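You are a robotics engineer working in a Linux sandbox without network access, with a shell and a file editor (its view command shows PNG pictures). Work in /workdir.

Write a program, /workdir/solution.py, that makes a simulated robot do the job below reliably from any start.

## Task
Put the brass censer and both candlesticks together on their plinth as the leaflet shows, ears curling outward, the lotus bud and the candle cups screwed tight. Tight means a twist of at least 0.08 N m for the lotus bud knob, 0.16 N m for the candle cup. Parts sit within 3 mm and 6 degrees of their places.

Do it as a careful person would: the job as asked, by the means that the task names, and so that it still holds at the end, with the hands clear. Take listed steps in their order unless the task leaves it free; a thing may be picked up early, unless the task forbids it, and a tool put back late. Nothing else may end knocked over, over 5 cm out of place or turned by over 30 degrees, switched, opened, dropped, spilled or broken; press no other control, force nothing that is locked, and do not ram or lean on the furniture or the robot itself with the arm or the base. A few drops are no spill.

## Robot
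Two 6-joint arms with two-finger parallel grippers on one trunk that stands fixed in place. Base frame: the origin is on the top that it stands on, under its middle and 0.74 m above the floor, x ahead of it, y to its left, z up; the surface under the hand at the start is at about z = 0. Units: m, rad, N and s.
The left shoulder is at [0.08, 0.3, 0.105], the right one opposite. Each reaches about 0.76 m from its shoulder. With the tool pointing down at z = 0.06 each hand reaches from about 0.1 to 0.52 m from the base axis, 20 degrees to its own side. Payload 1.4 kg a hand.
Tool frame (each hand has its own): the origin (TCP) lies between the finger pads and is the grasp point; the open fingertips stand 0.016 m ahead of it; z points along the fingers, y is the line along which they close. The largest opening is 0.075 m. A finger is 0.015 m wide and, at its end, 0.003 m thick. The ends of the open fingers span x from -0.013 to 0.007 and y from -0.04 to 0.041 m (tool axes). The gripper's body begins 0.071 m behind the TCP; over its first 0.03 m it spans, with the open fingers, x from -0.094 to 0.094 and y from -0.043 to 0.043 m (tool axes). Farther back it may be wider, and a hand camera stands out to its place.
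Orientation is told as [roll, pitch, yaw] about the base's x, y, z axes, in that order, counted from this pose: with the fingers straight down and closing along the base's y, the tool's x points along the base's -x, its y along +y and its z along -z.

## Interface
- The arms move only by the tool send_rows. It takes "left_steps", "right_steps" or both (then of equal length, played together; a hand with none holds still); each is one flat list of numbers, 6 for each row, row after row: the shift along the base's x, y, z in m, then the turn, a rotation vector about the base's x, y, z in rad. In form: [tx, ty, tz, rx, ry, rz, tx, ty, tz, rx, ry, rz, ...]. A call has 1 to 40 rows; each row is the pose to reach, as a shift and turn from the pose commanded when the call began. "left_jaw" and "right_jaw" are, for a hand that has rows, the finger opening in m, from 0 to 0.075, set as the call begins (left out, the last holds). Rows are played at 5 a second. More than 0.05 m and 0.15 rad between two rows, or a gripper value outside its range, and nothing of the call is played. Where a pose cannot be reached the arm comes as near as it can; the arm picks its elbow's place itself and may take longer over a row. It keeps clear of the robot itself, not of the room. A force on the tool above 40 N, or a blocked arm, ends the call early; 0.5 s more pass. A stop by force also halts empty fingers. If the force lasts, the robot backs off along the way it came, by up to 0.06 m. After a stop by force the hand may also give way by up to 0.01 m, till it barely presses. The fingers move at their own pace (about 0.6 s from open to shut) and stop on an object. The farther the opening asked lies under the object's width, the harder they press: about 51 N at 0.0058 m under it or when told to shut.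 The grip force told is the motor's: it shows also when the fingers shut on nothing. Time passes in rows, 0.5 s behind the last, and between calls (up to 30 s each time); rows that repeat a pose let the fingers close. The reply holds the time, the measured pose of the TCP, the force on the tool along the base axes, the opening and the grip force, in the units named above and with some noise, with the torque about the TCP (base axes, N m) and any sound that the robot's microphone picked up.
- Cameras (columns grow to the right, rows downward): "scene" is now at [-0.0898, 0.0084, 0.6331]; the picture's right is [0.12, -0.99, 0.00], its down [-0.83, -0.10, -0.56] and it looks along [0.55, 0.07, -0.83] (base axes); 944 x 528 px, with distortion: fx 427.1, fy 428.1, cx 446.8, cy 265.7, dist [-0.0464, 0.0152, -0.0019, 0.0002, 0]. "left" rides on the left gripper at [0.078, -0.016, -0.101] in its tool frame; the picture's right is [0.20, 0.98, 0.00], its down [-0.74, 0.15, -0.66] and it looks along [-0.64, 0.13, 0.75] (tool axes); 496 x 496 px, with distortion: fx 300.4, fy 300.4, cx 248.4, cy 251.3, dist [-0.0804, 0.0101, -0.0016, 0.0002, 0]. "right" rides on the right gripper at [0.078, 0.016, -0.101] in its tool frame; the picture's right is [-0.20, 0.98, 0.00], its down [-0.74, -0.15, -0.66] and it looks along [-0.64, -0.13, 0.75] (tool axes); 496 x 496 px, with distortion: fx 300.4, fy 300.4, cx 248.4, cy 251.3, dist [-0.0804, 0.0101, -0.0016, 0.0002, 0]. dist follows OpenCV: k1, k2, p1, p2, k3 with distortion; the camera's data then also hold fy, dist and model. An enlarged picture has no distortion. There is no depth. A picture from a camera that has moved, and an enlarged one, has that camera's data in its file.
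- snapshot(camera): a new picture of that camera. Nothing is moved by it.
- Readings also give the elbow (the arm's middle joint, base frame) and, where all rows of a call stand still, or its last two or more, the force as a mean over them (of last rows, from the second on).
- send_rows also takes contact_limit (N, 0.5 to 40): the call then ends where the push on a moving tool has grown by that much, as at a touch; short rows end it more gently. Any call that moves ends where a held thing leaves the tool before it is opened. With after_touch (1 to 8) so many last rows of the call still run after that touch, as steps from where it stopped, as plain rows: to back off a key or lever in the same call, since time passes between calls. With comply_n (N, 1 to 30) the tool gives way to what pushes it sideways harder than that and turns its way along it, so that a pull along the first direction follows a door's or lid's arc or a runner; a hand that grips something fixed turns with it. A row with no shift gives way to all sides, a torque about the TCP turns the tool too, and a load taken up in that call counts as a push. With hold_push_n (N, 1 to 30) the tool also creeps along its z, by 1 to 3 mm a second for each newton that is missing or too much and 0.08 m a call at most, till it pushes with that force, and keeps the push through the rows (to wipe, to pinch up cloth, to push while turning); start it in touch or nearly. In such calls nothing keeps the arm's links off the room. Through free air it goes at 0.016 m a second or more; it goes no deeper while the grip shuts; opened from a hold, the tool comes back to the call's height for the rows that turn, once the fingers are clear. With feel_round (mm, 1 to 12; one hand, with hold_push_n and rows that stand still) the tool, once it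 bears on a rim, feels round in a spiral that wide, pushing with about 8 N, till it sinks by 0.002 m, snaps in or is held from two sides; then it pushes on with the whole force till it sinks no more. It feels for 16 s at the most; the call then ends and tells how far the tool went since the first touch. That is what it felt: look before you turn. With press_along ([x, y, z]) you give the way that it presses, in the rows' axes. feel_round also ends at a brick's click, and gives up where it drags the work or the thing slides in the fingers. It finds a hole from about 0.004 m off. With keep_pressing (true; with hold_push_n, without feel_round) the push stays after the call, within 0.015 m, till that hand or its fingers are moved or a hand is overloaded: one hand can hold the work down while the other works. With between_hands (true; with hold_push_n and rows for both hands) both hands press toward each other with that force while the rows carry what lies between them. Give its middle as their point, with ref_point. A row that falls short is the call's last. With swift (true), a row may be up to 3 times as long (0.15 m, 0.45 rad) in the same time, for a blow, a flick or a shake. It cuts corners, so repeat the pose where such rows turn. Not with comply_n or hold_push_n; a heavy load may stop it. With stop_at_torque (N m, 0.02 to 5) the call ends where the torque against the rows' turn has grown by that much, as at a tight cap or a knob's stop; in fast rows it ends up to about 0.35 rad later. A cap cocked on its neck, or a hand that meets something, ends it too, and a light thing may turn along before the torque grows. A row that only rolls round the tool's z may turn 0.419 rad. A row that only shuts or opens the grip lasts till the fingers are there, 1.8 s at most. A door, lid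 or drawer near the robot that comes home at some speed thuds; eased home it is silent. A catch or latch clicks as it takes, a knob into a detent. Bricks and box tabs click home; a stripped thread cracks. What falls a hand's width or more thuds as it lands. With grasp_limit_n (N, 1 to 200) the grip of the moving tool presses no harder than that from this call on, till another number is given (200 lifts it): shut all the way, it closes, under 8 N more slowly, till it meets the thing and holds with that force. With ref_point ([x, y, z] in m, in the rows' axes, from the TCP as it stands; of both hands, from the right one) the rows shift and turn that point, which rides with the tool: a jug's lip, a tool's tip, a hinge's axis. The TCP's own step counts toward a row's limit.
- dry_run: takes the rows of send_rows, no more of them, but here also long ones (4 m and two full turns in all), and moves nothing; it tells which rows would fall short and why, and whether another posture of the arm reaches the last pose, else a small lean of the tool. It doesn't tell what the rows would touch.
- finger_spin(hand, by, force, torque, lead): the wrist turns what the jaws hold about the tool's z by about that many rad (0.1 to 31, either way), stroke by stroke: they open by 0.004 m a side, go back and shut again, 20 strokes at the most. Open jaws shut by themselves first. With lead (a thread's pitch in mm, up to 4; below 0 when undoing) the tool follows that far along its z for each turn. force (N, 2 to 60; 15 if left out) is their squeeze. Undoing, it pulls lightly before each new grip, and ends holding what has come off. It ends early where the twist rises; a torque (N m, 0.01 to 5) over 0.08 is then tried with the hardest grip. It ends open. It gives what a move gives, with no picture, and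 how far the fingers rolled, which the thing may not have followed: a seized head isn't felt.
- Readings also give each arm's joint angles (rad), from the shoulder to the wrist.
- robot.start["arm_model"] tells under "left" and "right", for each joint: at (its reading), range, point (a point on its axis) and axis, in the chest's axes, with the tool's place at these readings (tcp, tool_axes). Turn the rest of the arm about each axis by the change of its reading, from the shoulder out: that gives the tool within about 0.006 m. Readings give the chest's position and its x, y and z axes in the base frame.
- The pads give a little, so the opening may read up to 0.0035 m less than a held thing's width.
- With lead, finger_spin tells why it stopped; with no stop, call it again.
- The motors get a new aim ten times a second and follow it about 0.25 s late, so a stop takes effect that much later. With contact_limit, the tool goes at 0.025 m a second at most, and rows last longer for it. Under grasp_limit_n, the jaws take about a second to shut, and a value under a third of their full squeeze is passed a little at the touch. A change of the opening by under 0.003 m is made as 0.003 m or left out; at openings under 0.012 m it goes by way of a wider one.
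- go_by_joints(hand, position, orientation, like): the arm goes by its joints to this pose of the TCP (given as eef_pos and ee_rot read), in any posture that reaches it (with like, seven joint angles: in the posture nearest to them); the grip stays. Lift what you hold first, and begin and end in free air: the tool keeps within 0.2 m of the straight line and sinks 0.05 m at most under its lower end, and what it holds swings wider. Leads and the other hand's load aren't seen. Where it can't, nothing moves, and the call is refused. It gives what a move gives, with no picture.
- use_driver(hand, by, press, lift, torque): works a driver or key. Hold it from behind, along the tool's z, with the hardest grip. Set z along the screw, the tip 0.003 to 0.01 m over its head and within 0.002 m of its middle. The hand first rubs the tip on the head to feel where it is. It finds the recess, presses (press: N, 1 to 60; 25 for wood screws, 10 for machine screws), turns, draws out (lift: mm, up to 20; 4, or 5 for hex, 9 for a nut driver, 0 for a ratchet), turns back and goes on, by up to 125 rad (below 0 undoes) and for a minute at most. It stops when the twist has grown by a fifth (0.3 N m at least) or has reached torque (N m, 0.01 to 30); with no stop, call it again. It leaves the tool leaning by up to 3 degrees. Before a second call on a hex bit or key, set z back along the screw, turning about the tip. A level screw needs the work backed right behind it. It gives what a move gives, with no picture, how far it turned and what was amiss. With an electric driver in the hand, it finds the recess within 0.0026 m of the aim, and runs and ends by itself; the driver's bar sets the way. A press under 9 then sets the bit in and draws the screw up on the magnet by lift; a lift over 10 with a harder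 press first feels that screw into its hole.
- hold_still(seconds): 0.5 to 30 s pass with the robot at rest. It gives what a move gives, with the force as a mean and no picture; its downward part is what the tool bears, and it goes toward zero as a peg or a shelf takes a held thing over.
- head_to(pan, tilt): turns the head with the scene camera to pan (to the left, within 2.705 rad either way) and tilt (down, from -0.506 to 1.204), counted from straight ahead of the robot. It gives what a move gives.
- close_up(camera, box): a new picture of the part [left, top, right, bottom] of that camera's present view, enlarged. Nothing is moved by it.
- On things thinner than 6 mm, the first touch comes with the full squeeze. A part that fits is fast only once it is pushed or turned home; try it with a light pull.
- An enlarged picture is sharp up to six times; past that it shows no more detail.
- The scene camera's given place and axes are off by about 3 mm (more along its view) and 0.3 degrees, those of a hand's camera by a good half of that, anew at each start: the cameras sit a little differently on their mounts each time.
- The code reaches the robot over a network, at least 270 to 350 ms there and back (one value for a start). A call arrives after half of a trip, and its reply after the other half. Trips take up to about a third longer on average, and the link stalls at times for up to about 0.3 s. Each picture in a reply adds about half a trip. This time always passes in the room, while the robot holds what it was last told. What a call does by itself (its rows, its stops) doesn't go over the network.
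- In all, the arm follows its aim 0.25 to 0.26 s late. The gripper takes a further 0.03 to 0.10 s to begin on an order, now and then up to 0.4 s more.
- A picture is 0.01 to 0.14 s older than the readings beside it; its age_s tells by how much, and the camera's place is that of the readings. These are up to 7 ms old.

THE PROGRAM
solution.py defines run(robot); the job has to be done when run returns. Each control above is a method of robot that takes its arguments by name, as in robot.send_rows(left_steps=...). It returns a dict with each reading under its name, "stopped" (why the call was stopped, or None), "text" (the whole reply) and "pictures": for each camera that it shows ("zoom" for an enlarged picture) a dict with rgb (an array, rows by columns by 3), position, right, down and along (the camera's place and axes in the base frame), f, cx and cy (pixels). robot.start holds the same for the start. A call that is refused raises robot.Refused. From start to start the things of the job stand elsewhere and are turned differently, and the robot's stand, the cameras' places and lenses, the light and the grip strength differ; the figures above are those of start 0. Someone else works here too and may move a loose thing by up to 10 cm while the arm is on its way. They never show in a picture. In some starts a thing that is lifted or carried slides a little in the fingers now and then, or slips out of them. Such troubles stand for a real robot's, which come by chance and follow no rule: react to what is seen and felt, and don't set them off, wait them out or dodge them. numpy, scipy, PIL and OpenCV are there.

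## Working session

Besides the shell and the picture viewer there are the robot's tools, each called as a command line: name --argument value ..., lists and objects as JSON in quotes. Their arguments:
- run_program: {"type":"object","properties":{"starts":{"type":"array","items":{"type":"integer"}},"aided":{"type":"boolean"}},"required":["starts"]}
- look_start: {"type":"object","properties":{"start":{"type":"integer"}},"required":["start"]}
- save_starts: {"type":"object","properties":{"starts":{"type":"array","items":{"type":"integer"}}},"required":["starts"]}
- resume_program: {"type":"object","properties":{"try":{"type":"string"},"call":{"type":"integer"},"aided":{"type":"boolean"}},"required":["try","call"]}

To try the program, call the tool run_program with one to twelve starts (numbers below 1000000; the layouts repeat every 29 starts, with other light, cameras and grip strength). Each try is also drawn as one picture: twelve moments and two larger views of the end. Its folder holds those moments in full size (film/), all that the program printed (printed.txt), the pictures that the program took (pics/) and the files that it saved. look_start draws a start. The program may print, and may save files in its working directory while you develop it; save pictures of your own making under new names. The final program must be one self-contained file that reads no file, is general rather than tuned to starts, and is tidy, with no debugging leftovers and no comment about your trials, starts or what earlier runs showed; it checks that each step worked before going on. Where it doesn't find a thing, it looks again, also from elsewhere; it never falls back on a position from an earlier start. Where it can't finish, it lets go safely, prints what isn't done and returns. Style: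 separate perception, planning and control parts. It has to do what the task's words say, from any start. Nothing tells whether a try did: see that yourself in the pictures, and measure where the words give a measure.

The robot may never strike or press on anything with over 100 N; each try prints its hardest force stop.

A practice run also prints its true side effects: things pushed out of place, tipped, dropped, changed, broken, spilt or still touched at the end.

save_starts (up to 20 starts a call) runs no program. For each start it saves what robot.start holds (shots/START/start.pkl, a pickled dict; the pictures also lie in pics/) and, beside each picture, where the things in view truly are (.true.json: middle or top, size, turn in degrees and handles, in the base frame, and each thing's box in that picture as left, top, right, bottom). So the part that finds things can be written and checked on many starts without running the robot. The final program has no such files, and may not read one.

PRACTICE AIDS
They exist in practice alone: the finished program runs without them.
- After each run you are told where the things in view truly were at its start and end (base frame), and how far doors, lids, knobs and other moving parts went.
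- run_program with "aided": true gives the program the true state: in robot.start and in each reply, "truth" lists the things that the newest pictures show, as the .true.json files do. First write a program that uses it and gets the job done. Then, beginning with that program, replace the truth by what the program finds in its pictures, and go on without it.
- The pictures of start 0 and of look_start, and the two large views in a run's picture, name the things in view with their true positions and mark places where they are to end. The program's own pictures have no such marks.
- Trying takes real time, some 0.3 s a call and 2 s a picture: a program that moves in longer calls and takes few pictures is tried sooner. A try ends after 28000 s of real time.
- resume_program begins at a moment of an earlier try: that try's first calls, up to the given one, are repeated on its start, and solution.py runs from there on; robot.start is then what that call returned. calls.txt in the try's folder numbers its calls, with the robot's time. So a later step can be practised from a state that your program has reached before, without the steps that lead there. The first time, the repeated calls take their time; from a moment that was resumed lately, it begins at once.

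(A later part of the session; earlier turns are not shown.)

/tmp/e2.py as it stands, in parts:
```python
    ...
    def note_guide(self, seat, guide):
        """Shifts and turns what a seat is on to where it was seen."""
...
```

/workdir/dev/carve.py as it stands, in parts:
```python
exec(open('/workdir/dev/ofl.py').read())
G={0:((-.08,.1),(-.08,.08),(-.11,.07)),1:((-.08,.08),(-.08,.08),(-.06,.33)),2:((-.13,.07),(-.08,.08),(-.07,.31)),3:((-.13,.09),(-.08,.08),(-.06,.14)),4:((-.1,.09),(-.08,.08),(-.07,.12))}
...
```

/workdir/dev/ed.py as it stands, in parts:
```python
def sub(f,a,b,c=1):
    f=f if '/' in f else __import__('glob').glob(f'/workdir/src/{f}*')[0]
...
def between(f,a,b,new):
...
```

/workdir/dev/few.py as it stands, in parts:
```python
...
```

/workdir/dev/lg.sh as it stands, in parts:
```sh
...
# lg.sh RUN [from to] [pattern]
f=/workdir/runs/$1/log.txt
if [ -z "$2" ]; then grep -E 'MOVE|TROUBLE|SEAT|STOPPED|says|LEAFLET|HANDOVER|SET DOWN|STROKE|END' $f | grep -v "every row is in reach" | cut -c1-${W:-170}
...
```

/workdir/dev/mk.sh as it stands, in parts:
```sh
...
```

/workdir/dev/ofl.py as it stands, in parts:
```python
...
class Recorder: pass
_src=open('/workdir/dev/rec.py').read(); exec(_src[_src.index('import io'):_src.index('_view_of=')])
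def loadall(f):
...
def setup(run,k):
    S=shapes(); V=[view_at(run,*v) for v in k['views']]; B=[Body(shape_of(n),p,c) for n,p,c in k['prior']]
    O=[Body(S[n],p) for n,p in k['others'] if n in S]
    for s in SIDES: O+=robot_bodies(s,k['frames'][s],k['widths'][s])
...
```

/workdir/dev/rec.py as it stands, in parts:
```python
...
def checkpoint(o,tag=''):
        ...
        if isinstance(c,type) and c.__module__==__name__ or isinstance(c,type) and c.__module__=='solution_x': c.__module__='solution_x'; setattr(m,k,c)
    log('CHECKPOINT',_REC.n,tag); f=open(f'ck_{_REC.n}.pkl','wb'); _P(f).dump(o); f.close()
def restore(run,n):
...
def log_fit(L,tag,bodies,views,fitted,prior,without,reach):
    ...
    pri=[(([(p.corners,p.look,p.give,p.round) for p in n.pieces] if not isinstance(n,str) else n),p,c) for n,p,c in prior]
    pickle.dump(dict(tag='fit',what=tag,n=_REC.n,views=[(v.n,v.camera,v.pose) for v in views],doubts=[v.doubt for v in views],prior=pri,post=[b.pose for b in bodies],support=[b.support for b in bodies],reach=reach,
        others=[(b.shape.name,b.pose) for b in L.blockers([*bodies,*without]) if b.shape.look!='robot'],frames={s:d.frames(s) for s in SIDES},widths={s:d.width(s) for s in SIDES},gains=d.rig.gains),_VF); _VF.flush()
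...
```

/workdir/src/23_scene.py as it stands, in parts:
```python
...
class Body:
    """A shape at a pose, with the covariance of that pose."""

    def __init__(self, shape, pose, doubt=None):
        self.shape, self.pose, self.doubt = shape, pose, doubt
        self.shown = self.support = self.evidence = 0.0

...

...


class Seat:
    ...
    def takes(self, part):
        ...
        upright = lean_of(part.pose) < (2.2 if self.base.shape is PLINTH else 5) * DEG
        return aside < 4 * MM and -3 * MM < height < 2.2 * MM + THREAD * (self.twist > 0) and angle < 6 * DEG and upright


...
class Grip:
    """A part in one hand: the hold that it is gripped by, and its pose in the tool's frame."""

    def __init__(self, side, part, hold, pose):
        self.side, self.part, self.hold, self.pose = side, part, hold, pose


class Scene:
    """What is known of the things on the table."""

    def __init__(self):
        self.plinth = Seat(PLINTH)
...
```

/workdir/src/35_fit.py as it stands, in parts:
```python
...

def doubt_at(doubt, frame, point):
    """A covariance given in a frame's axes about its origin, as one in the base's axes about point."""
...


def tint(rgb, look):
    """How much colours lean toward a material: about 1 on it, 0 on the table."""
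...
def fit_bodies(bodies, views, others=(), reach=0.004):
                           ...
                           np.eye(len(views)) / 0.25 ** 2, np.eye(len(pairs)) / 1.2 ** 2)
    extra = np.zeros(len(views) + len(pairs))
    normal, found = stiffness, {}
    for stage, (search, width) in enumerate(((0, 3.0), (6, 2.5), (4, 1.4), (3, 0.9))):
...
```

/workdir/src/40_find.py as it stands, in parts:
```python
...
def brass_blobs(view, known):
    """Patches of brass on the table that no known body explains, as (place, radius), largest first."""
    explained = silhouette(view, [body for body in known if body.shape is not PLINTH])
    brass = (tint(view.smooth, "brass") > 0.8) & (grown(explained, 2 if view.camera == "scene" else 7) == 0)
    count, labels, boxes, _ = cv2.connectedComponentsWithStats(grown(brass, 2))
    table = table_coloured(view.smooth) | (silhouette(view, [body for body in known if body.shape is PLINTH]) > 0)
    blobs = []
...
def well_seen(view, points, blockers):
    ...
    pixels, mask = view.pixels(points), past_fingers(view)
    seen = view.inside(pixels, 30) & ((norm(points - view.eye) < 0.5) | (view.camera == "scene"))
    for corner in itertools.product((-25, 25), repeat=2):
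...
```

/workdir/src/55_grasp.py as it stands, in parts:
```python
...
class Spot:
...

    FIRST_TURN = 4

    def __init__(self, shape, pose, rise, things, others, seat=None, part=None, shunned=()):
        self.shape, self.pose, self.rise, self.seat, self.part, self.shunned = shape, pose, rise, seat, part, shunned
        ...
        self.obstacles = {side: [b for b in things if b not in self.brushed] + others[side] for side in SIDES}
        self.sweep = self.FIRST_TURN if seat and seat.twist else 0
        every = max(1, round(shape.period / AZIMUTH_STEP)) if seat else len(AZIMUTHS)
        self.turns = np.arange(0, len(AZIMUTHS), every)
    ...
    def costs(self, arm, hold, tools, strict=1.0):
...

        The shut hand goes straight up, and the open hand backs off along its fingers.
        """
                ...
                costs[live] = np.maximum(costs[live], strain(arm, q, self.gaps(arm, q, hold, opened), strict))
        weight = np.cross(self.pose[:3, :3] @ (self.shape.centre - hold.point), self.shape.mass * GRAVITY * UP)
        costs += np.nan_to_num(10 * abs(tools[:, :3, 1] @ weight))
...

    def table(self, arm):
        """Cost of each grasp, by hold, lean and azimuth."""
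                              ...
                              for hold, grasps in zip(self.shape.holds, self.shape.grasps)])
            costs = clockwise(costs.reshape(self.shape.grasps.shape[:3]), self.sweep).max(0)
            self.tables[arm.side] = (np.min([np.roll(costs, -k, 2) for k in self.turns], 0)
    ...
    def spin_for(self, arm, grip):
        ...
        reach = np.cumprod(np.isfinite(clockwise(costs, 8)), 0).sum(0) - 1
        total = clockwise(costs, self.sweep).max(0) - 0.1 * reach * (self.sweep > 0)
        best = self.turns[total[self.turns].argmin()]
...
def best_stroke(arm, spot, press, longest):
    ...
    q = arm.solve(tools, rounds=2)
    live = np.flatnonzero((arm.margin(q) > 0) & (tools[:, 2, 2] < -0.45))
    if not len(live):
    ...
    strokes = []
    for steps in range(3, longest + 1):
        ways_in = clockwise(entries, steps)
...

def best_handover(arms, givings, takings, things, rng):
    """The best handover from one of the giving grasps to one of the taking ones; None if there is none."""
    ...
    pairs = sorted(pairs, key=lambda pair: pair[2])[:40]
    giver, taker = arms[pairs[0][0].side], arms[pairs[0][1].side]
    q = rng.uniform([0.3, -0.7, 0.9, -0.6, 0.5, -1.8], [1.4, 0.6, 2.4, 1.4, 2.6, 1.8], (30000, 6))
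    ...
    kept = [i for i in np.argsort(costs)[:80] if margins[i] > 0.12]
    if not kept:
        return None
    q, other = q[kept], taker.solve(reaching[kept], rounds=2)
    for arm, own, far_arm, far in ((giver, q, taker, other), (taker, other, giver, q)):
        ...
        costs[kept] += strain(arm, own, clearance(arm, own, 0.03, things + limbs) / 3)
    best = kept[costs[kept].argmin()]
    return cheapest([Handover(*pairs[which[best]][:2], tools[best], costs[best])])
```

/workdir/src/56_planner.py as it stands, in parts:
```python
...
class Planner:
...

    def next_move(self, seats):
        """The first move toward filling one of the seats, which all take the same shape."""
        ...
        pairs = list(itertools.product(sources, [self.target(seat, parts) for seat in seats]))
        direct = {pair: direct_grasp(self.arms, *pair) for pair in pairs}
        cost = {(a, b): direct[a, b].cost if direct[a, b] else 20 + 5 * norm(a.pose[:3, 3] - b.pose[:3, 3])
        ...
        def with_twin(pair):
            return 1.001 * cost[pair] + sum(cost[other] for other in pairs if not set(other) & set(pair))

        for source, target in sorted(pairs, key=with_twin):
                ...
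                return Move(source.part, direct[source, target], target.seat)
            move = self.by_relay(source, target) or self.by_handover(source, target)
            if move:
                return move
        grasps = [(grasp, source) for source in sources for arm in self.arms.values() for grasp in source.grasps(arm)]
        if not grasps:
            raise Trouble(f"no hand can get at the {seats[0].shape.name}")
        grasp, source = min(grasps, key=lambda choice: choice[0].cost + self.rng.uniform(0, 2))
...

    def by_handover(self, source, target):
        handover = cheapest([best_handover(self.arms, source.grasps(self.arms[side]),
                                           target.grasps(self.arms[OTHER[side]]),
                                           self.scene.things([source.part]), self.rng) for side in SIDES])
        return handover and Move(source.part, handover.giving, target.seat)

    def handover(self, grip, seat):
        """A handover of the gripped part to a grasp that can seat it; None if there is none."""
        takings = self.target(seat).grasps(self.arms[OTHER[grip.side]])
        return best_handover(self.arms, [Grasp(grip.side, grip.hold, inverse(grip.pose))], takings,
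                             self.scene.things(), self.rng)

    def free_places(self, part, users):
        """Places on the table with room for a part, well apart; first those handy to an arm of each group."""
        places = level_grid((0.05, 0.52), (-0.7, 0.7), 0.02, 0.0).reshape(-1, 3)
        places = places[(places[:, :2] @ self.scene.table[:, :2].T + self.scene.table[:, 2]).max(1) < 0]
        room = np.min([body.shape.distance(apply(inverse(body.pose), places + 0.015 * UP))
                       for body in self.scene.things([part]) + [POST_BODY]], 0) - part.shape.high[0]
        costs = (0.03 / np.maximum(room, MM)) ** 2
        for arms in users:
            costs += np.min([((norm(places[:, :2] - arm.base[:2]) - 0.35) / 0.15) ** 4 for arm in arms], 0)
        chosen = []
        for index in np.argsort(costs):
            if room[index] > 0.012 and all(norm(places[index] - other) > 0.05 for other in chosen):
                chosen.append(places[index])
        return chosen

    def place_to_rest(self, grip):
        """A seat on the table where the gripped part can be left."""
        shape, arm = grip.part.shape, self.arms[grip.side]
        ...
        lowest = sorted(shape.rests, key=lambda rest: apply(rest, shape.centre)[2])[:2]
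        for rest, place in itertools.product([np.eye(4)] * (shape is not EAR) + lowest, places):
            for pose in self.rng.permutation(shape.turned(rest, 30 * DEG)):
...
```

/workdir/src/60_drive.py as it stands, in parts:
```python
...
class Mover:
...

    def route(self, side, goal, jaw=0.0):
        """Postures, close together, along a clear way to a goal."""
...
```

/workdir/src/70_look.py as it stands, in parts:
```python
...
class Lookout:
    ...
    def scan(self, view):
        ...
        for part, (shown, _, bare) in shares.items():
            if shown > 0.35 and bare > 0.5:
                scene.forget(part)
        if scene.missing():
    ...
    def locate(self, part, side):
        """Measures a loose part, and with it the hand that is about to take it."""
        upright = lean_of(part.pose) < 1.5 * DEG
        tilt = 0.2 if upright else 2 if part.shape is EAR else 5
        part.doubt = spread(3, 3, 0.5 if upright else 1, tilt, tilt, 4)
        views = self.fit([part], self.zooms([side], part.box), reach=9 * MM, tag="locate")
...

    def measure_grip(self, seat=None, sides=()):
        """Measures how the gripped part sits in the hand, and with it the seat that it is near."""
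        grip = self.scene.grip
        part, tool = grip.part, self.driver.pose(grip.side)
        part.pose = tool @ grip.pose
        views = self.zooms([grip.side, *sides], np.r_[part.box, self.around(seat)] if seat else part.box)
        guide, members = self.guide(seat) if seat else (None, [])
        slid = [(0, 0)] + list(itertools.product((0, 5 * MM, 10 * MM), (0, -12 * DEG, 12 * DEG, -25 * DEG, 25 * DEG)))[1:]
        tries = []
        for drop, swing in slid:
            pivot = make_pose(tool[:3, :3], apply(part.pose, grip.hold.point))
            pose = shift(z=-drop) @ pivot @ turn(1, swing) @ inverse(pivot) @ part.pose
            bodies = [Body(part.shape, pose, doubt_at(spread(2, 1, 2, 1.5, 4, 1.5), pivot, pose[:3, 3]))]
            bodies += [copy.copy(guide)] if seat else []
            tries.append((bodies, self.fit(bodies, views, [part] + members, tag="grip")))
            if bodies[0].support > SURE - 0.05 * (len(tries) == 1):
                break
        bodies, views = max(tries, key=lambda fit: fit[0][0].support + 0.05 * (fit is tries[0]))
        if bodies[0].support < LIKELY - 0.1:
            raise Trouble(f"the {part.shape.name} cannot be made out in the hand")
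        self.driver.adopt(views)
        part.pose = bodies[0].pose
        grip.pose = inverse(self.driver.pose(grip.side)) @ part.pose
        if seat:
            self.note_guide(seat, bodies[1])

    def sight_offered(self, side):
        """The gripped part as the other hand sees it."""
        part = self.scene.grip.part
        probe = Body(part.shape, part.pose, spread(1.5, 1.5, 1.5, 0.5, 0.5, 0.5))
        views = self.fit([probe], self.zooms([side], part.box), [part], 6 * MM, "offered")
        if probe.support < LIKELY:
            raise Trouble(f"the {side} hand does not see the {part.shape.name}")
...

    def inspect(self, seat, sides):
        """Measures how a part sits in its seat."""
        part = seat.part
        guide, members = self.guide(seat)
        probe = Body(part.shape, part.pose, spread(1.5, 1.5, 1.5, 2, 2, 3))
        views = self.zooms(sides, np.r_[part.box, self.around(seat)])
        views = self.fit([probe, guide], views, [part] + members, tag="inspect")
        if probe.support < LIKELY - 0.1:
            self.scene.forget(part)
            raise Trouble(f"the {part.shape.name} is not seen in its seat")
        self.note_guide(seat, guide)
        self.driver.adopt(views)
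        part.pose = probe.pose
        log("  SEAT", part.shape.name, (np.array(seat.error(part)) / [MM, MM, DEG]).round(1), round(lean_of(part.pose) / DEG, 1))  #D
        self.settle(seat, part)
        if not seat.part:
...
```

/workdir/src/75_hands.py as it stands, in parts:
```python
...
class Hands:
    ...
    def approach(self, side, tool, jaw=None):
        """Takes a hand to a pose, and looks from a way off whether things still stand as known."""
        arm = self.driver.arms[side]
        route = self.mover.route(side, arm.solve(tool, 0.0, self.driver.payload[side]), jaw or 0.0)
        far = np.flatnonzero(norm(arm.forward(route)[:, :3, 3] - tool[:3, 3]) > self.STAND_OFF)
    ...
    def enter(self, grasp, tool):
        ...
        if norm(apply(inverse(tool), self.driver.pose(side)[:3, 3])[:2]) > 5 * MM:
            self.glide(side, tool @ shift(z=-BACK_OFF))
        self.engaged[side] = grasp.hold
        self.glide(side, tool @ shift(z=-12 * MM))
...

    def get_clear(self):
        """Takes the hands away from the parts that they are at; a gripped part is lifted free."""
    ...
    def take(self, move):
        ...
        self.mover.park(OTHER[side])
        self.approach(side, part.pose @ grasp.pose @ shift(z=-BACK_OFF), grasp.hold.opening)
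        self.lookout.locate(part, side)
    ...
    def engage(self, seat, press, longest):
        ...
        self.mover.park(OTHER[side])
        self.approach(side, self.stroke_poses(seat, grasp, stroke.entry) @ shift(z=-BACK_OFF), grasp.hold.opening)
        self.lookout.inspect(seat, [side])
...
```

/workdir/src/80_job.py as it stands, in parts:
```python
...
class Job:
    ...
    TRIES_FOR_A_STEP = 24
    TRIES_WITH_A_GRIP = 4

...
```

View /tmp/m.png

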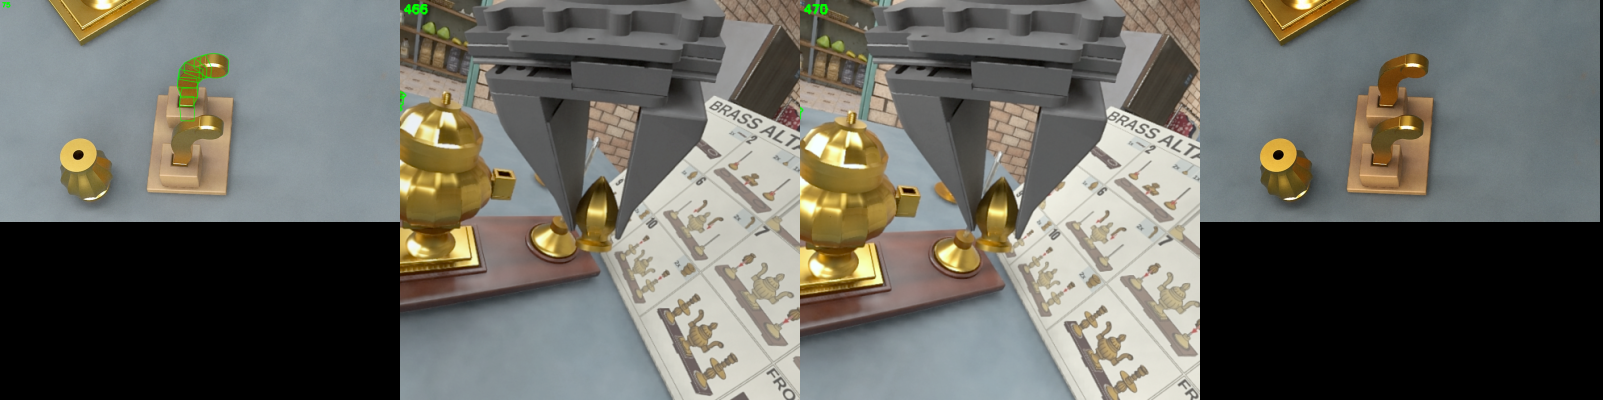

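```bash
cd /workdir && cat > /tmp/e1.py <<'EOF'
exec(open('/workdir/dev/ed.py').read())
# tie gripped bodies to their hand's camera
sub('23','''    """A shape at a pose, with the covariance of that pose."""

    def __init__(self, shape, pose, doubt=None):
        self.shape, self.pose, self.doubt = shape, pose, doubt
''','''    """A shape at a pose, with the covariance of that pose; for a body in a hand, of its pose in that hand."""

    hand = None

    def __init__(self, shape, pose, doubt=None):
        self.shape, self.pose, self.doubt = shape, pose, doubt
''')
between('35','def doubt_at','def tint(','''def lever(frame, point):
    """The matrix that gives the small move of a point on a frame, in the base's axes, from the frame's in its own."""
    carry = np.kron(np.eye(2), frame[:3, :3])
    carry[:3, 3:] = np.cross(frame[:3, :3].T, point - frame[:3, 3]).T
    return carry


''')
sub('35','''    extra = np.zeros(len(views) + len(pairs))
''','''    extra, links = np.zeros(len(views) + len(pairs)), np.eye(len(stiffness))
    for v, b in pairs:
        if bodies[b].hand == views[v].camera:
            first = 6 * (len(bodies) + v)
            links[6 * b:6 * b + 6, first:first + 6] = -lever(shift(*views[v].eye), bodies[b].pose[:3, 3])
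    stiffness = links.T @ stiffness @ links
''')
sub('23','''    """A part in one hand: the hold that it is gripped by, and its pose in the tool's frame."""

    def __init__(self, side, part, hold, pose):
        self.side, self.part, self.hold, self.pose = side, part, hold, pose
''','''    """A part in one hand: the hold that it is gripped by, and its pose in the tool's frame.

    anchor is that pose as it was first measured, or after the part last slid.
    """

    anchor = None

    def __init__(self, side, part, hold, pose):
        self.side, self.part, self.hold, self.pose = side, part, hold, pose
''')
sub('23','return aside < 4 * MM and','return aside < 5 * MM and')
between('70','    def measure_grip','    def sight_offered','''    def measure_grip(self, seat=None, sides=()):
        """Measures how the gripped part sits in the hand, and with it the seat that it is near."""
        grip = self.scene.grip
        part, tool = grip.part, self.driver.pose(grip.side)
        part.pose = tool @ grip.pose
        views = self.zooms([grip.side, *sides], np.r_[part.box, self.around(seat)] if seat else part.box)
        guide, members = self.guide(seat) if seat else (None, [])
        guesses = [(tool @ grip.anchor, 0.6 * MM)] if grip.anchor is not None else [(part.pose, 1.2 * MM)]
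        pivot = make_pose(tool[:3, :3], apply(part.pose, grip.hold.point))
        guesses += [(shift(z=-drop) @ pivot @ turn(1, swing * DEG) @ inverse(pivot) @ part.pose, 2.5 * MM)
                    for drop in (0, 5 * MM, 10 * MM) for swing in (0, -12, 12, -25, 25)]
        tries = []
        for pose, play in guesses:
            carry = lever(pivot, pose[:3, 3])
            doubt = carry @ spread(play / MM, 0.6, play / MM, 1.2, 3.5, 1.2) @ carry.T + spread(0, 0, 2, 0, 0, 0)
            bodies = [Body(part.shape, pose, doubt)] + ([copy.copy(guide)] if seat else [])
            bodies[0].hand = grip.side
            tries.append((bodies, self.fit(bodies, views, [part] + members, tag="grip")))
            if bodies[0].support > SURE + (0.05 if len(tries) == 1 else -0.05 if len(tries) == 2 else 0):
                break
        bodies, views = best = max(tries, key=lambda fit: fit[0][0].support + 0.03 * (fit is tries[0]))
        if bodies[0].support < LIKELY - 0.1:
            raise Trouble(f"the {part.shape.name} cannot be made out in the hand")
        self.driver.adopt(views)
        part.pose = bodies[0].pose
        grip.pose = inverse(self.driver.pose(grip.side)) @ part.pose
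        if grip.anchor is None or best is not tries[0] or norm(apply(grip.pose - grip.anchor, part.shape.box)).max() > 3 * MM:
            grip.anchor = grip.pose
        if seat:
            self.note_guide(seat, bodies[1])

''')
between('70','    def inspect','        self.note_guide(seat, guide)\n        self.driver.adopt(views)','''    def inspect(self, seat, sides):
        """Measures how a part sits in its seat: as it should, unless another pose fits the pictures clearly better."""
        part = seat.part
        guide, members = self.guide(seat)
        views = self.zooms(sides, np.r_[part.box, self.around(seat)])
        tilt = 0.2 if seat.base is self.scene.plinth else 1.0
        tries = []
        for doubt in spread(1, 1, 1.5 if seat.twist else 0.3, tilt, tilt, 2), spread(2, 2, 2, 2, 2, 3):
            bodies = [Body(part.shape, part.pose, doubt), copy.copy(guide)]
            tries.append((bodies, self.fit(bodies, views, [part] + members, tag="inspect")))
        (probe, guide), views = max(tries, key=lambda fit: fit[0][0].support + 0.04 * (fit is tries[0]))
        if probe.support < LIKELY - 0.1:
            self.scene.forget(part)
            raise Trouble(f"the {part.shape.name} is not seen in its seat")
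''')
sub('70','''        upright = lean_of(part.pose) < 1.5 * DEG
''','''        upright = lean_of(part.pose) < 1.5 * DEG and abs(part.pose[2, 3]) < 3 * MM
''')
sub('70','part.doubt = spread(3, 3, 0.5 if upright else 1, tilt, tilt, 4)','part.doubt = spread(3, 3, 0.5 if upright else 1.2, tilt, tilt, 4)')
# blobs and forgetting
sub('40','''    explained = silhouette(view, [body for body in known if body.shape is not PLINTH])
''','''    wooden = [body for body in known if body.shape.look == "wood"]
    explained = silhouette(view, [body for body in known if body not in wooden])
''')
sub('40','(silhouette(view, [body for body in known if body.shape is PLINTH]) > 0)','(silhouette(view, wooden) > 0)')
sub('70','''            if shown > 0.35 and bare > 0.5:
''','''            if shown > 0.35 and bare > 0.5 and (view.camera == "scene" or well_seen(view, part.middle[None], [])[0]):
''')
sub('40','((norm(points - view.eye) < 0.5) |','((norm(points - view.eye) < 0.45) |')
# planner
between('56','    def next_move','        direct = {','''    def blocks(self, part, seat):
        """Whether a loose part is in the way of what goes into a seat."""
        poses = np.array([seat.raised(height) for height in np.linspace(0, seat.entry + HOVER, 4)])
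        return gaps_between([(poses, seat.shape.clusters[0], 0.0)], [part]).min() < 2 * MM

    def next_move(self, seats):
        """The first move toward filling one of the seats, which all take the same shape."""
        parts = [part for part in self.scene.loose if part.shape is seats[0].shape]
        for part in self.scene.loose:
            if blocked := [seat for seat in seats if self.blocks(part, seat)]:
                parts, seats = [part], [seat for seat in blocked if seat.shape is part.shape]
        if not parts:
            raise Trouble(f"no {seats[0].shape.name} is to be seen")
        sources, target = [self.source(part) for part in parts], functools.cache(self.target)
        pairs = [(source, target(seat, (source.part,) * int(norm(source.pose[:2, 3] - seat.pose[:2, 3]) < 0.16)))
                 for source in sources for seat in seats]
''')
sub('56','''            return 1.001 * cost[pair] + sum(cost[other] for other in pairs if not set(other) & set(pair))
''','''            return 1.001 * cost[pair] + sum(cost[a, b] for a, b in pairs if a is not pair[0] and b.seat is not pair[1].seat)
''')
sub('56','raise Trouble(f"no hand can get at the {seats[0].shape.name}")','raise Trouble(f"no hand can get at the {parts[0].shape.name}")')
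sub('56','''            move = self.by_relay(source, target) or self.by_handover(source, target)
            if move:
                return move
''','''            if move := self.by_relay(source, target) or self.by_handover(source, target):
                return move
''')
between('56','    def by_handover','    def free_places','''    def by_handover(self, source, target):
        """A move that passes the part from hand to hand, once if that will do."""
        things = self.scene.things([source.part])
        for way in self.pass_once, self.pass_twice:
            if handover := cheapest([way(source.grasps(arm), target, things) for arm in self.arms.values()]):
                return Move(source.part, handover.giving, target.seat)
        return None

    def handover(self, grip, seat):
        """The next handover that the gripped part needs to reach a seat; None if none helps."""
        case = [Grasp(grip.side, grip.hold, inverse(grip.pose))], self.target(seat), self.scene.things()
        return self.pass_once(*case) or self.pass_twice(*case)

    def pass_once(self, givings, target, things):
        """The best handover from one of a hand's grasps to one that serves at the target."""
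        takings = target.grasps(self.arms[OTHER[givings[0].side]]) if givings else []
        return cheapest(handovers(self.arms, givings, takings, things, self.rng))

    def pass_twice(self, givings, target, things):
        """The best handover after which the part can be handed back in a grasp that serves at the target."""
        takings = target.grasps(self.arms[givings[0].side]) if givings else []
        if not takings:
            return None
        between = [taking for _, taking, _ in roomy_pairs(givings, free_grasps(target.shape, OTHER[givings[0].side]), self.rng)]
        onward = handovers(self.arms, list(dict.fromkeys(between)), takings, things, self.rng)
        between = [Grasp(back.giving.side, back.giving.hold, back.giving.pose, back.cost) for back in onward]
        return cheapest(handovers(self.arms, givings, between, things, self.rng))

''')
sub('56','itertools.product([np.eye(4)] * (shape is not EAR) + lowest, places)','itertools.product(lowest + [np.eye(4)] if shape is EAR else [np.eye(4)] + lowest, places)')
between('55','def best_handover','    giver, taker = arms','''def free_grasps(shape, side):
    """All grasps of a part in the air in which only the fingertips come near it."""
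    grasps = []
    for hold, poses in zip(shape.holds, shape.grasps):
        poses = poses[:, hold.fits].reshape(-1, 4, 4)
        gaps = np.min([gaps_between(hand_movers(side, poses @ shift(z=-back), hold.opening)[1], [Body(shape, shift())])
                       for back in (0, BACK_OFF / 2)], 0)
        grasps += [Grasp(side, hold, pose, hold.cost + (6 * MM / gap) ** 2) for pose, gap in zip(poses, gaps) if gap > LEAST_GAP]
    return grasps


def roomy_pairs(givings, takings, rng):
    """Some pairs of grasps that leave room for both hands, with their costs; the cheapest first."""
    pairs = list(itertools.product(givings, takings))
    pairs = [pairs[i] for i in rng.permutation(len(pairs))[:1000]]
    return sorted([(a, b, a.cost + b.cost + (10 * MM / gap) ** 2) for (a, b), gap in zip(pairs, hand_gaps(pairs))
                   if gap > 1.5 * LEAST_GAP], key=lambda pair: pair[2])


def handovers(arms, givings, takings, things, rng):
    """Some handovers that work, from giving grasps to taking ones."""
    pairs = roomy_pairs(givings, takings, rng)[:60]
    if not pairs:
        return []
''')
sub('55','''    if not kept:
        return None
''','''    if not kept:
        return []
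''')
sub('55','''    best = kept[costs[kept].argmin()]
    return cheapest([Handover(*pairs[which[best]][:2], tools[best], costs[best])])
''','''    return [Handover(*pairs[which[i]][:2], tools[i], costs[i]) for i in kept if np.isfinite(costs[i])]
''')
sub('80','TRIES_WITH_A_GRIP = 4','TRIES_WITH_A_GRIP = 7')
EOF
python3 /tmp/e1.py; grep -n "doubt_at" src/*.py dev/*.py; grep -n "def apply" -A6 src/00_head.py; cat dev/plan_test.py | head -70
```

```text
dev/e1.py:26:            tool=d.pose(side); s.held.pose=tool@s.grip; s.held.doubt=doubt_at(spread(2,0.4,2,0.7,2,1),tool,s.held.pose[:3,3])
71:def apply(pose, points):
72-    """Points (n x 3) or one point, carried by one pose or by each of many."""
73-    points = np.asarray(points, float)
74-    if points.ndim == 1:
75-        return pose[..., :3, :3] @ points + pose[..., :3, 3]
76-    return points @ np.swapaxes(pose[..., :3, :3], -1, -2) + pose[..., None, :3, 3]
77-
exec(open('/workdir/dev/fit_test.py').read().split("if __name__")[0])
from off import things
ARMS={s:Arm(s) for s in SIDES}
def world(i):
    T=things(i); sc=Scene(); sc.loose=[body_of(t) for t in T if t['name'] in SH]; p=[t for t in T if 'plinth' in t['name']][0]
    for b in sc.loose:
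        if b.shape is EAR: b.pose=b.pose@shift(-0.0025)@turn(1,3*DEG); sc.fixtures+=post_under(b)
        if b.shape is KNOB: b.pose=standing(*b.middle[:2],0,np.arctan2(b.pose[1,2],b.pose[0,2]))@(lambda r:turn(2,-np.arctan2(r[1,2],r[0,2]))@r)(usual_rests(KNOB)[0])
    sc.plinth.part=Body(PLINTH,standing(*p['centre'][:2],0,np.radians(p['yaw'])))
    sc.fixtures.append(Body(Shape('leaflet',plate([(0,0),(160,285),(200,285),(250,0)],500)),shift(0.53,0.1)))
    sc.note_table(); return sc
def lean_deg(g): return round(np.arccos(-g.pose[2,2])/DEG)
if __name__=='__main__':
  for i in map(int,sys.argv[1:]) if sys.argv[1:] else range(29):
    sc=world(i); pl=Planner(ARMS,sc,np.random.default_rng(0)); out=[]; t0=time.time(); n=0
    while (seats:=sc.pending()) and n<30:
        n+=1; sh=seats[0].shape; nm=sh.name.split()[-1]
        def force(seat):
            b=next((b for b in sc.loose if b.shape is sh),None) or Body(sh,None); b.pose=seat.pose; sc.fill(seat,b); seat.tight=True
        if not any(b.shape is sh for b in sc.loose): out.append('?'); force(seats[0]); continue
        try: m=pl.next_move(seats)
        except Trouble as e: out.append(nm.upper()+'!take'); force(seats[0]); continue
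        g=m.grasp; tag=f"{nm}:{g.side[0]}{lean_deg(g)}/{g.cost:.0f}"
        if m.seat is None: out.append(nm.upper()+'!plan'); force(seats[0]); continue
        sc.forget(m.part); sc.grip=Grip(g.side,m.part,g.hold,inverse(g.pose))
        sp=pl.target(m.seat).spin_for(ARMS[g.side],sc.grip)
        if not sp:
            h=pl.handover(sc.grip,m.seat)
            if not h: out.append(tag+'!HAND'); sc.grip=None; m.part.pose=m.seat.pose; sc.fill(m.seat,m.part); continue
            g=h.taking; tag+=f">{g.side[0]}{lean_deg(g)}h{EAR.holds.index(g.hold) if sh is EAR else ''}/{h.cost:.0f}"; sc.grip=Grip(g.side,m.part,g.hold,inverse(g.pose)); sp=pl.target(m.seat).spin_for(ARMS[g.side],sc.grip)
        m.part.pose=m.seat.pose@turn(2,sp[0]); sc.fill(m.seat,m.part)
        if m.seat.base is None: tag+='R'
        if m.seat.twist:
            for P,L in((3,10),(16,5)):
                s=pl.stroke(m.seat,P,L); tag+=f"[{s.grasp.side[0]}{lean_deg(s.grasp)},{(s.begin-s.end)/DEG:.0f}]" if s else '[NONE]'
            m.seat.tight=True
        if g.cost>6 or '[' in tag or 'R' in tag or '>' in tag: out.append(tag)
    print(i,' '.join(out),f'{time.time()-t0:.0f}s',flush=True)
```

```bash
cd /workdir && python3 - <<'EOF'
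exec(open('/workdir/dev/ed.py').read())
sub('/workdir/dev/rec.py',"doubts=[v.doubt for v in views],","doubts=[v.doubt for v in views],hands=[b.hand for b in bodies],")
sub('/workdir/dev/ofl.py',"    O=[Body(S[n],p)","    for b,h in zip(B,k.get('hands',[])): b.hand=h\n    O=[Body(S[n],p)")
EOF
cat > dev/plan_ck.py <<'EOF'
exec(open('/workdir/dev/ofl.py').read())
def log(*a): pass
def lean_deg(g): return round(np.arccos(-g.pose[2,2])/DEG)
def dry(job,verbose=False):
    sc,pl,ARMS=job.scene,job.planner,job.driver.arms; out=[]; n=0
    while (seats:=sc.pending()) and n<32:
        n+=1; sh=seats[0].shape; nm=sh.name.split()[-1]; t0=time.time()
        def force(seat):
            b=seat.part or next((b for b in sc.loose if b.shape is sh),None) or Body(sh,None); b.pose=seat.pose; sc.fill(seat,b); seat.tight=True
        if seats[0].part: seats[0].tight=True; continue
        if not any(b.shape is sh for b in sc.loose): out.append(nm+'?'); force(seats[0]); continue
        try: m=pl.next_move(seats)
        except Trouble as e: out.append(nm.upper()+'!take'); force(seats[0]); continue
        g=m.grasp; tag=f"{nm}:{g.side[0]}{lean_deg(g)}/{g.cost:.0f}"
        if m.seat is None: out.append(nm.upper()+'!plan'); force(seats[0]); continue
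        sc.forget(m.part); sc.grip=Grip(g.side,m.part,g.hold,inverse(g.pose))
        for k in range(4):
            if sp:=pl.target(m.seat).spin_for(ARMS[g.side],sc.grip): break
            h=pl.handover(sc.grip,m.seat)
            if not h: tag+='!HAND'; continue
            g=h.taking; tag+=f">{g.side[0]}{lean_deg(g)}h{sh.holds.index(g.hold)}/{h.cost:.0f}"; sc.grip=Grip(g.side,m.part,g.hold,inverse(g.pose))
        m.part.pose=m.seat.pose@turn(2,sp[0] if sp else 0); sc.fill(m.seat,m.part)
        if m.seat.base is None: tag+='R'
        if m.seat.twist:
            for P,L in((3,10),(16,5)):
                s=pl.stroke(m.seat,P,L); tag+=f"[{s.grasp.side[0]}{(s.begin-s.end)/DEG:.0f}]" if s else '[NONE]'
            m.seat.tight=True
        if time.time()-t0>6: tag+=f'({time.time()-t0:.0f}s)'
        if verbose or g.cost>6 or '[' in tag or 'R' in tag or '>' in tag or '!' in tag: out.append(tag)
    return ' '.join(out)
def survey_ck(run):
    l=[l for l in open(rundir(run)+'/log.txt') if 'CHECKPOINT' in l and 'survey' in l]
    return restore(os.path.basename(rundir(run)),int(l[0].split()[3])) if l else None
if __name__=='__main__':
    for a in sys.argv[1:]:
        t0=time.time(); job=restore(a.split(':')[0],int(a.split(':')[1])) if ':' in a else survey_ck(a)
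        print(a,dry(job) if job else 'no survey',f'{time.time()-t0:.0f}s',flush=True)
EOF
python3 dev/plan_ck.py 021_start2:672 021_start0 & python3 dev/plan_ck.py 021_start1 021_start13; wait
```

```text
021_start1 bud:r105/2>l38h0/4[r120][r75] cup:r38/0[l120][l75] cup:r38/0[r105][r75] 17s
021_start13 bud:l30/3R bud:r30/0[r120][r75] cup:l38/0[l120][l75] cup:r38/1[r120][r75] 15s
021_start2:672 ear:l8/0>r112h0/3>l30h2/2(9s) stem:r30/0>l135h1/3>r68h0/2(19s) cup:l30/1[l105][l75] CUP!plan 32s
021_start0 bud:r60/1[l120][r75] cup:r45/0[r105][r75] cup:l30/1[l90][l75] 14s
```

```bash
cd /workdir && cat > /tmp/a4.py <<'EOF'
exec(open('/workdir/dev/plan_ck.py').read().split("if __name__")[0])
job=restore('021_start2',672); sc,pl=job.scene,job.planner
for seat in sc.seats:
    if not seat.part and seat.shape is not CUP:
        b=next(b for b in sc.loose if b.shape is seat.shape); b.pose=seat.pose; sc.fill(seat,b)
print([(b.shape.name,b.pose[:3,3]) for b in sc.loose])
for seat in sc.pending():
    t=pl.target(seat); print(seat.pose[:3,3],[(s,len(t.grasps(a)),sorted({lean_deg(g) for g in t.grasps(a)})) for s,a in pl.arms.items()])
    for s,a in pl.arms.items():
        for lean in (20,30,45,60,70):
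            tools=seat.pose@np.array([CUP.holds[0].tool_pose(lean*DEG,z) for z in AZIMUTHS]); q=a.solve(tools); ok=a.margin(q)>0
            print(s,lean,ok.sum(),(t.gaps(a,q[ok],CUP.holds[0],True)/MM).round() if ok.any() else '', t.costs(a,CUP.holds[0],tools[ok]).round(1))
print([(b.pose[:3,3],yaw_of(b.pose)/DEG,b.shape.low,b.shape.high) for b in sc.fixtures if b.shape.name=='leaflet'])
EOF
python3 /tmp/a4.py
```

```text
[('candle cup', array([ 0.4223, -0.1063,  0.    ])), ('candle cup', array([0.2034, 0.7815, 0.0004]))]
[0.1887 0.3447 0.1602] [('left', 0, []), ('right', 0, [])]
left 20 5 [22. 22. 22. 22. 22.] [inf inf inf inf inf]
left 30 6 [23. 23. 23. 22. 22. 23.] [inf inf inf inf inf inf]
left 45 5 [24. 23. 21. 15. 15.] [inf inf inf inf inf]
left 60 0  []
left 70 0  []
right 20 0  []
right 30 0  []
right 45 0  []
right 60 2 [ 8. 21.] [inf  1.]
right 70 5 [-4.  6. 18. 20. 22.] [inf inf 0.2 0.2 0.2]
[0.4545 0.3758 0.1602] [('left', 96, [30, 38]), ('right', 0, [])]
left 20 6 [23. 23. 23. 23. 23. 23.] [inf inf inf inf inf inf]
left 30 8 [24. 23. 21. 20. 24. 23. 24. 24.] [inf 0.4 0.2 0.2 0.2 0.3 0.5 inf]
left 45 9 [25. 24. 24.  1. -1. 23. 24. 24. 24.] [inf 0.4 0.2 inf inf 0.2 0.2 0.3 0.5]
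left 60 10 [21. 20. 20. -1. -1. 20. 21. 20. 21. 21.] [inf 0.3 0.2 inf inf 0.2 0.2 0.3 0.4 inf]
left 70 10 [19. 18. 12. -1. -1. 12. 19. 18. 19. 21.] [inf 0.4 0.4 inf inf 0.4 0.2 0.3 0.4 inf]
right 20 0  []
right 30 0  []
right 45 0  []
right 60 0  []
right 70 0  []
[(array([0.5992, 0.2427, 0.    ]), np.float64(-0.6057458874495704), array([-0.0821, -0.2106,  0.    ]), array([0.1786, 0.2285, 0.285 ]))]
```

```bash
cd /workdir && grep -n "JOINT_RANGE =" -A2 src/10_arm.py; cat >> /tmp/a4.py <<'EOF'
print('-----')
seat=sc.pending()[0]; t=pl.target(seat)
for s,leans in(('left',(7.5,15,22.5,30,37.5,45,52.5)),('right',(60,67.5,75))):
  a=pl.arms[s]
  for hold in CUP.holds[:1]:
    for lean in leans:
        tools=seat.pose@np.array([hold.tool_pose(lean*DEG,z) for z in AZIMUTHS]); q=a.solve(tools); ok=np.flatnonzero(a.margin(q)>0)
        if not len(ok): continue
        def M(T): 
            q=a.solve(T[ok]); m=np.minimum(q-JOINT_RANGE[:,0],JOINT_RANGE[:,1]-q); return ' '.join('nan' if np.isnan(r).any() else f'{r.min():.2f}j{r.argmin()+1}' for r in m)
        print(s,lean,ok,'at',M(tools),'| up',M(shift(z=t.rise)@tools),'| back20',M(tools@shift(z=-0.02)))
EOF
python3 /tmp/a4.py | sed -n '/-----/,$p' | cut -c1-260
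```

```text
5:JOINT_RANGE = np.array([[-2.583, 3.019], [-1.536, 2.059], [0.035, 3.054],
6-                        [-1.536, 1.536], [0.035, 3.107], [-2.059, 2.059]])
7-UPPER_ARM, FOREARM, FOREARM_RISE, WRIST, HAND, HAND_OFFSET = 0.264, 0.245, 0.06, 0.0739, 0.1663, 0.044
-----
left 15 [ 0 22 23] at 0.01j4 0.01j4 0.02j4 | up -0.05j4 -0.04j4 -0.04j4 | back20 -0.07j4 -0.06j4 -0.06j4
left 22.5 [ 0  1 21 22 23] at 0.08j4 0.03j4 0.05j4 0.09j4 0.10j4 | up 0.02j4 -0.02j4 -0.00j4 0.03j4 0.04j4 | back20 -0.00j4 -0.05j4 -0.03j4 0.01j4 0.02j4
left 30 [ 0  1 20 21 22 23] at 0.14j4 0.07j4 0.00j4 0.10j4 0.16j4 0.18j4 | up 0.09j4 0.02j4 -0.05j4 0.05j4 0.11j4 0.13j4 | back20 0.06j4 -0.03j4 -0.10j4 0.00j4 0.08j4 0.10j4
left 37.5 [ 0  1 21 22 23] at 0.20j4 0.08j4 0.12j4 0.22j4 0.25j4 | up 0.15j4 0.03j4 0.07j4 0.18j4 0.21j4 | back20 0.10j4 -0.05j4 0.00j4 0.13j4 0.17j4
left 45 [ 0  1 21 22 23] at 0.22j4 0.03j4 0.10j4 0.27j4 0.33j4 | up 0.18j4 -0.02j4 0.05j4 0.23j4 0.29j4 | back20 0.07j4 -0.15j4 -0.08j4 0.14j4 0.24j4
left 52.5 [ 0 22 23] at 0.18j4 0.27j4 0.39j4 | up 0.14j4 0.24j4 0.36j4 | back20 -0.14j4 -0.07j4 -5.11j2
right 60 [2 3] at 0.25j3 0.41j3 | up nan -0.40j3 | back20 0.56j3 0.64j3
right 67.5 [1 2 3 4 5] at 0.61j3 0.85j3 0.90j3 0.79j3 0.31j3 | up 0.44j3 0.76j3 0.81j3 0.68j3 nan | back20 0.76j3 0.98j3 1.03j3 0.92j3 0.56j3
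right 75 [0 1 2 3 4 5] at 0.50j3 0.91j5 1.12j3 1.15j3 1.06j3 0.82j3 | up 0.25j3 0.87j3 1.05j3 1.09j3 1.00j3 0.74j3 | back20 0.59j5 0.89j5 1.22j5 1.27j3 1.17j5 0.85j5
```

```bash
cd /workdir && cat > /tmp/e2.py <<'EOF'
exec(open('/workdir/dev/ed.py').read())
between('55','        The shut hand goes straight up, and','        weight = np.cross','''        The shut hand goes straight up, and the open hand backs off along its fingers, at least half the way.
        """
        stages = [(tools, True), (shift(z=self.rise) @ tools, False), (tools @ shift(z=-BACK_OFF / 2), True)]
        stages += [(shift(z=height) @ tools, False) for height in np.arange(0.02, self.rise - 0.005, 0.025)]
        stages += [(tools @ shift(z=-BACK_OFF), True)]
        costs = np.where(tools[:, 2, 2] < -0.2, 0.0, np.inf)
        for poses, _ in stages[:3]:
            live = np.flatnonzero(costs < np.inf)
            costs[live[arm.margin(arm.backward(poses[live])) < -0.1]] = np.inf
        for poses, opened in stages:
            live, own = np.flatnonzero(costs < np.inf), np.full(len(costs), np.inf)
            q = arm.solve(poses[live], rounds=2)
            reached = arm.margin(q) >= 0
            if reached.any():
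                own[live[reached]] = strain(arm, q[reached], self.gaps(arm, q[reached], hold, opened), strict)
            costs = np.maximum(costs, np.minimum(own, 3) if poses is stages[-1][0] else own)
''')
sub('55','''    FIRST_TURN = 4

''','')
sub('55','''        self.sweep = self.FIRST_TURN if seat and seat.twist else 0
''','''        self.screwed = bool(seat and seat.twist)
''')
sub('55','''    def table(self, arm):''','''    def with_first_turn(self, costs):
        """Costs by azimuth, with those of going on clockwise from there if the part is screwed."""
        if not self.screwed:
            return costs
        return np.min([clockwise(costs, steps).max(0) + extra for steps, extra in ((2, 3), (4, 0.4), (7, 0))], 0)

    def table(self, arm):''')
sub('55','clockwise(costs.reshape(self.shape.grasps.shape[:3]), self.sweep).max(0)','self.with_first_turn(costs.reshape(self.shape.grasps.shape[:3]))')
sub('55','total = clockwise(costs, self.sweep).max(0) - 0.1 * reach * (self.sweep > 0)','total = self.with_first_turn(costs)')
sub('55','(tools[:, 2, 2] < -0.45))','(tools[:, 2, 2] < -0.2))')
sub('55','for steps in range(3, longest + 1):','for steps in range(2, longest + 1):')
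sub('60','''    def route(self, side, goal''','''    def backed_off(self, side, tool):
        """A pose back along the fingers from a tool pose, as far as the joints and the things around allow."""
        arm, shares = self.driver.arms[side], np.array([1, 0.75, 0.5, 0.25, 0])
        ways = tool @ np.array([shift(z=-share * BACK_OFF) for share in shares])
        q = arm.solve(ways)
        roomy = (arm.margin(q) > JOINT_MARGIN) & (self.gaps(side, np.nan_to_num(q)) > 0)
        return ways[np.argmax(4 * (arm.margin(q) > 0) + 2 * (shares >= 0.5) + roomy)]

    def route(self, side, goal''')
sub('75','''            self.glide(side, tool @ shift(z=-BACK_OFF))
''','''            self.glide(side, self.mover.backed_off(side, tool))
''')
between('75','''        arm = self.driver.arms[side]
        ways = here @''','    def get_clear','''        self.glide(side, self.mover.backed_off(side, here), learn=False)

''')
sub('75','self.approach(side, part.pose @ grasp.pose @ shift(z=-BACK_OFF), grasp.hold.opening)','self.approach(side, self.mover.backed_off(side, part.pose @ grasp.pose), grasp.hold.opening)')
sub('75','self.approach(side, self.stroke_poses(seat, grasp, stroke.entry) @ shift(z=-BACK_OFF), grasp.hold.opening)','self.approach(side, self.mover.backed_off(side, self.stroke_poses(seat, grasp, stroke.entry)), grasp.hold.opening)')
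EOF
python3 /tmp/e2.py; python3 dev/plan_ck.py 021_start2:672 021_start0 & python3 dev/plan_ck.py 021_start1 021_start13; wait
```

```text
021_start1 bud:r30/5R bud:r38/1[r120][r75] cup:r38/1[l120][l75] cup:r38/1[r105][r75] 17s
021_start13 bud:l30/3R bud:r30/1[r120][r75] cup:l45/1[l120][l75] cup:r38/1[r120][r75] 18s
021_start2:672 ear:l23/0>r128h0/3>l30h2/2(9s) stem:r45/0>l135h1/4>r68h0/2(20s) cup:l30/1[l105][l75] cup:l30/6[l60][l45] 35s
021_start0 bud:r60/1[l120][r75] cup:r45/1[r105][r75] cup:l30/1[l90][l75] 16s
```

```bash
cd /workdir && cat dev/r1.py | head -20; echo "Job.TRIES_FOR_A_STEP=9" > dev/few.py; dev/mk.sh dev/few.py
```

```text
def probe(j):
    d=j.d; rng=np.random.default_rng(0); out=[]
    for side in SIDES:
        arm=d.arms[side]; sg=arm.sign
        for k in range(70):
            aim=[np.array([0,0.]),arm.base[:2],arm.base[:2]*[1,-1],np.array([0.06,0.])][k%4]
            for _ in range(3000):
                a=rng.uniform(-1.6,1.6); p0=np.r_[aim+0.26*np.array([np.cos(a),np.sin(a)]),rng.uniform(0.02,0.2)]; p1=np.r_[aim+rng.normal(size=2)*0.03,p0[2]]
                h=np.arctan2(*(p0[:2]-arm.base[:2])[::-1])+rng.normal()*0.5; T=tool_pose(p0,h,rng.uniform(-0.5,1.0))@turn(2,rng.normal()*0.7)
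                Ts=np.array([make_pose(T[:3,:3],p) for p in np.linspace(p0,p1,33)]); Q=arm.backward(Ts); ok=arm.margin(Q)>0.03
                n=len(ok) if ok.all() else int(np.argmin(ok))
                if n>14 and clearance(arm,Q[:1],0.04,j.fixtures[:1]+j.robot(SIDES[side=='left']))[0]>0.039 and clearance(arm,Q[n-1:n],0.04,j.fixtures[:1]+j.robot(SIDES[side=='left']))[0]<0.01: break
            mid=arm.forward(np.linspace(d.command[side],arm.backward(tool_pose([0.35,0.2*sg,0.22],0,0.6)),4)[1:])
            rows=np.r_[mid,Ts[:n]]; o=arm.forward(d.command[side])
            try: r=d.robot._r.dry_run(**{side+'_steps':np.ravel([difference(t,o) for t in rows]).tolist()})
            except Exception as e: log(e); continue
            out.append(dict(side=side,kind=k%4,Q=Q[:n],text=r['text'],qs=dict(d.q)))
    pickle.dump(out,open('probe.pkl','wb'))
def run(robot):
    robot=Recorder(robot); j=None
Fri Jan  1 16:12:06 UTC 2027
```

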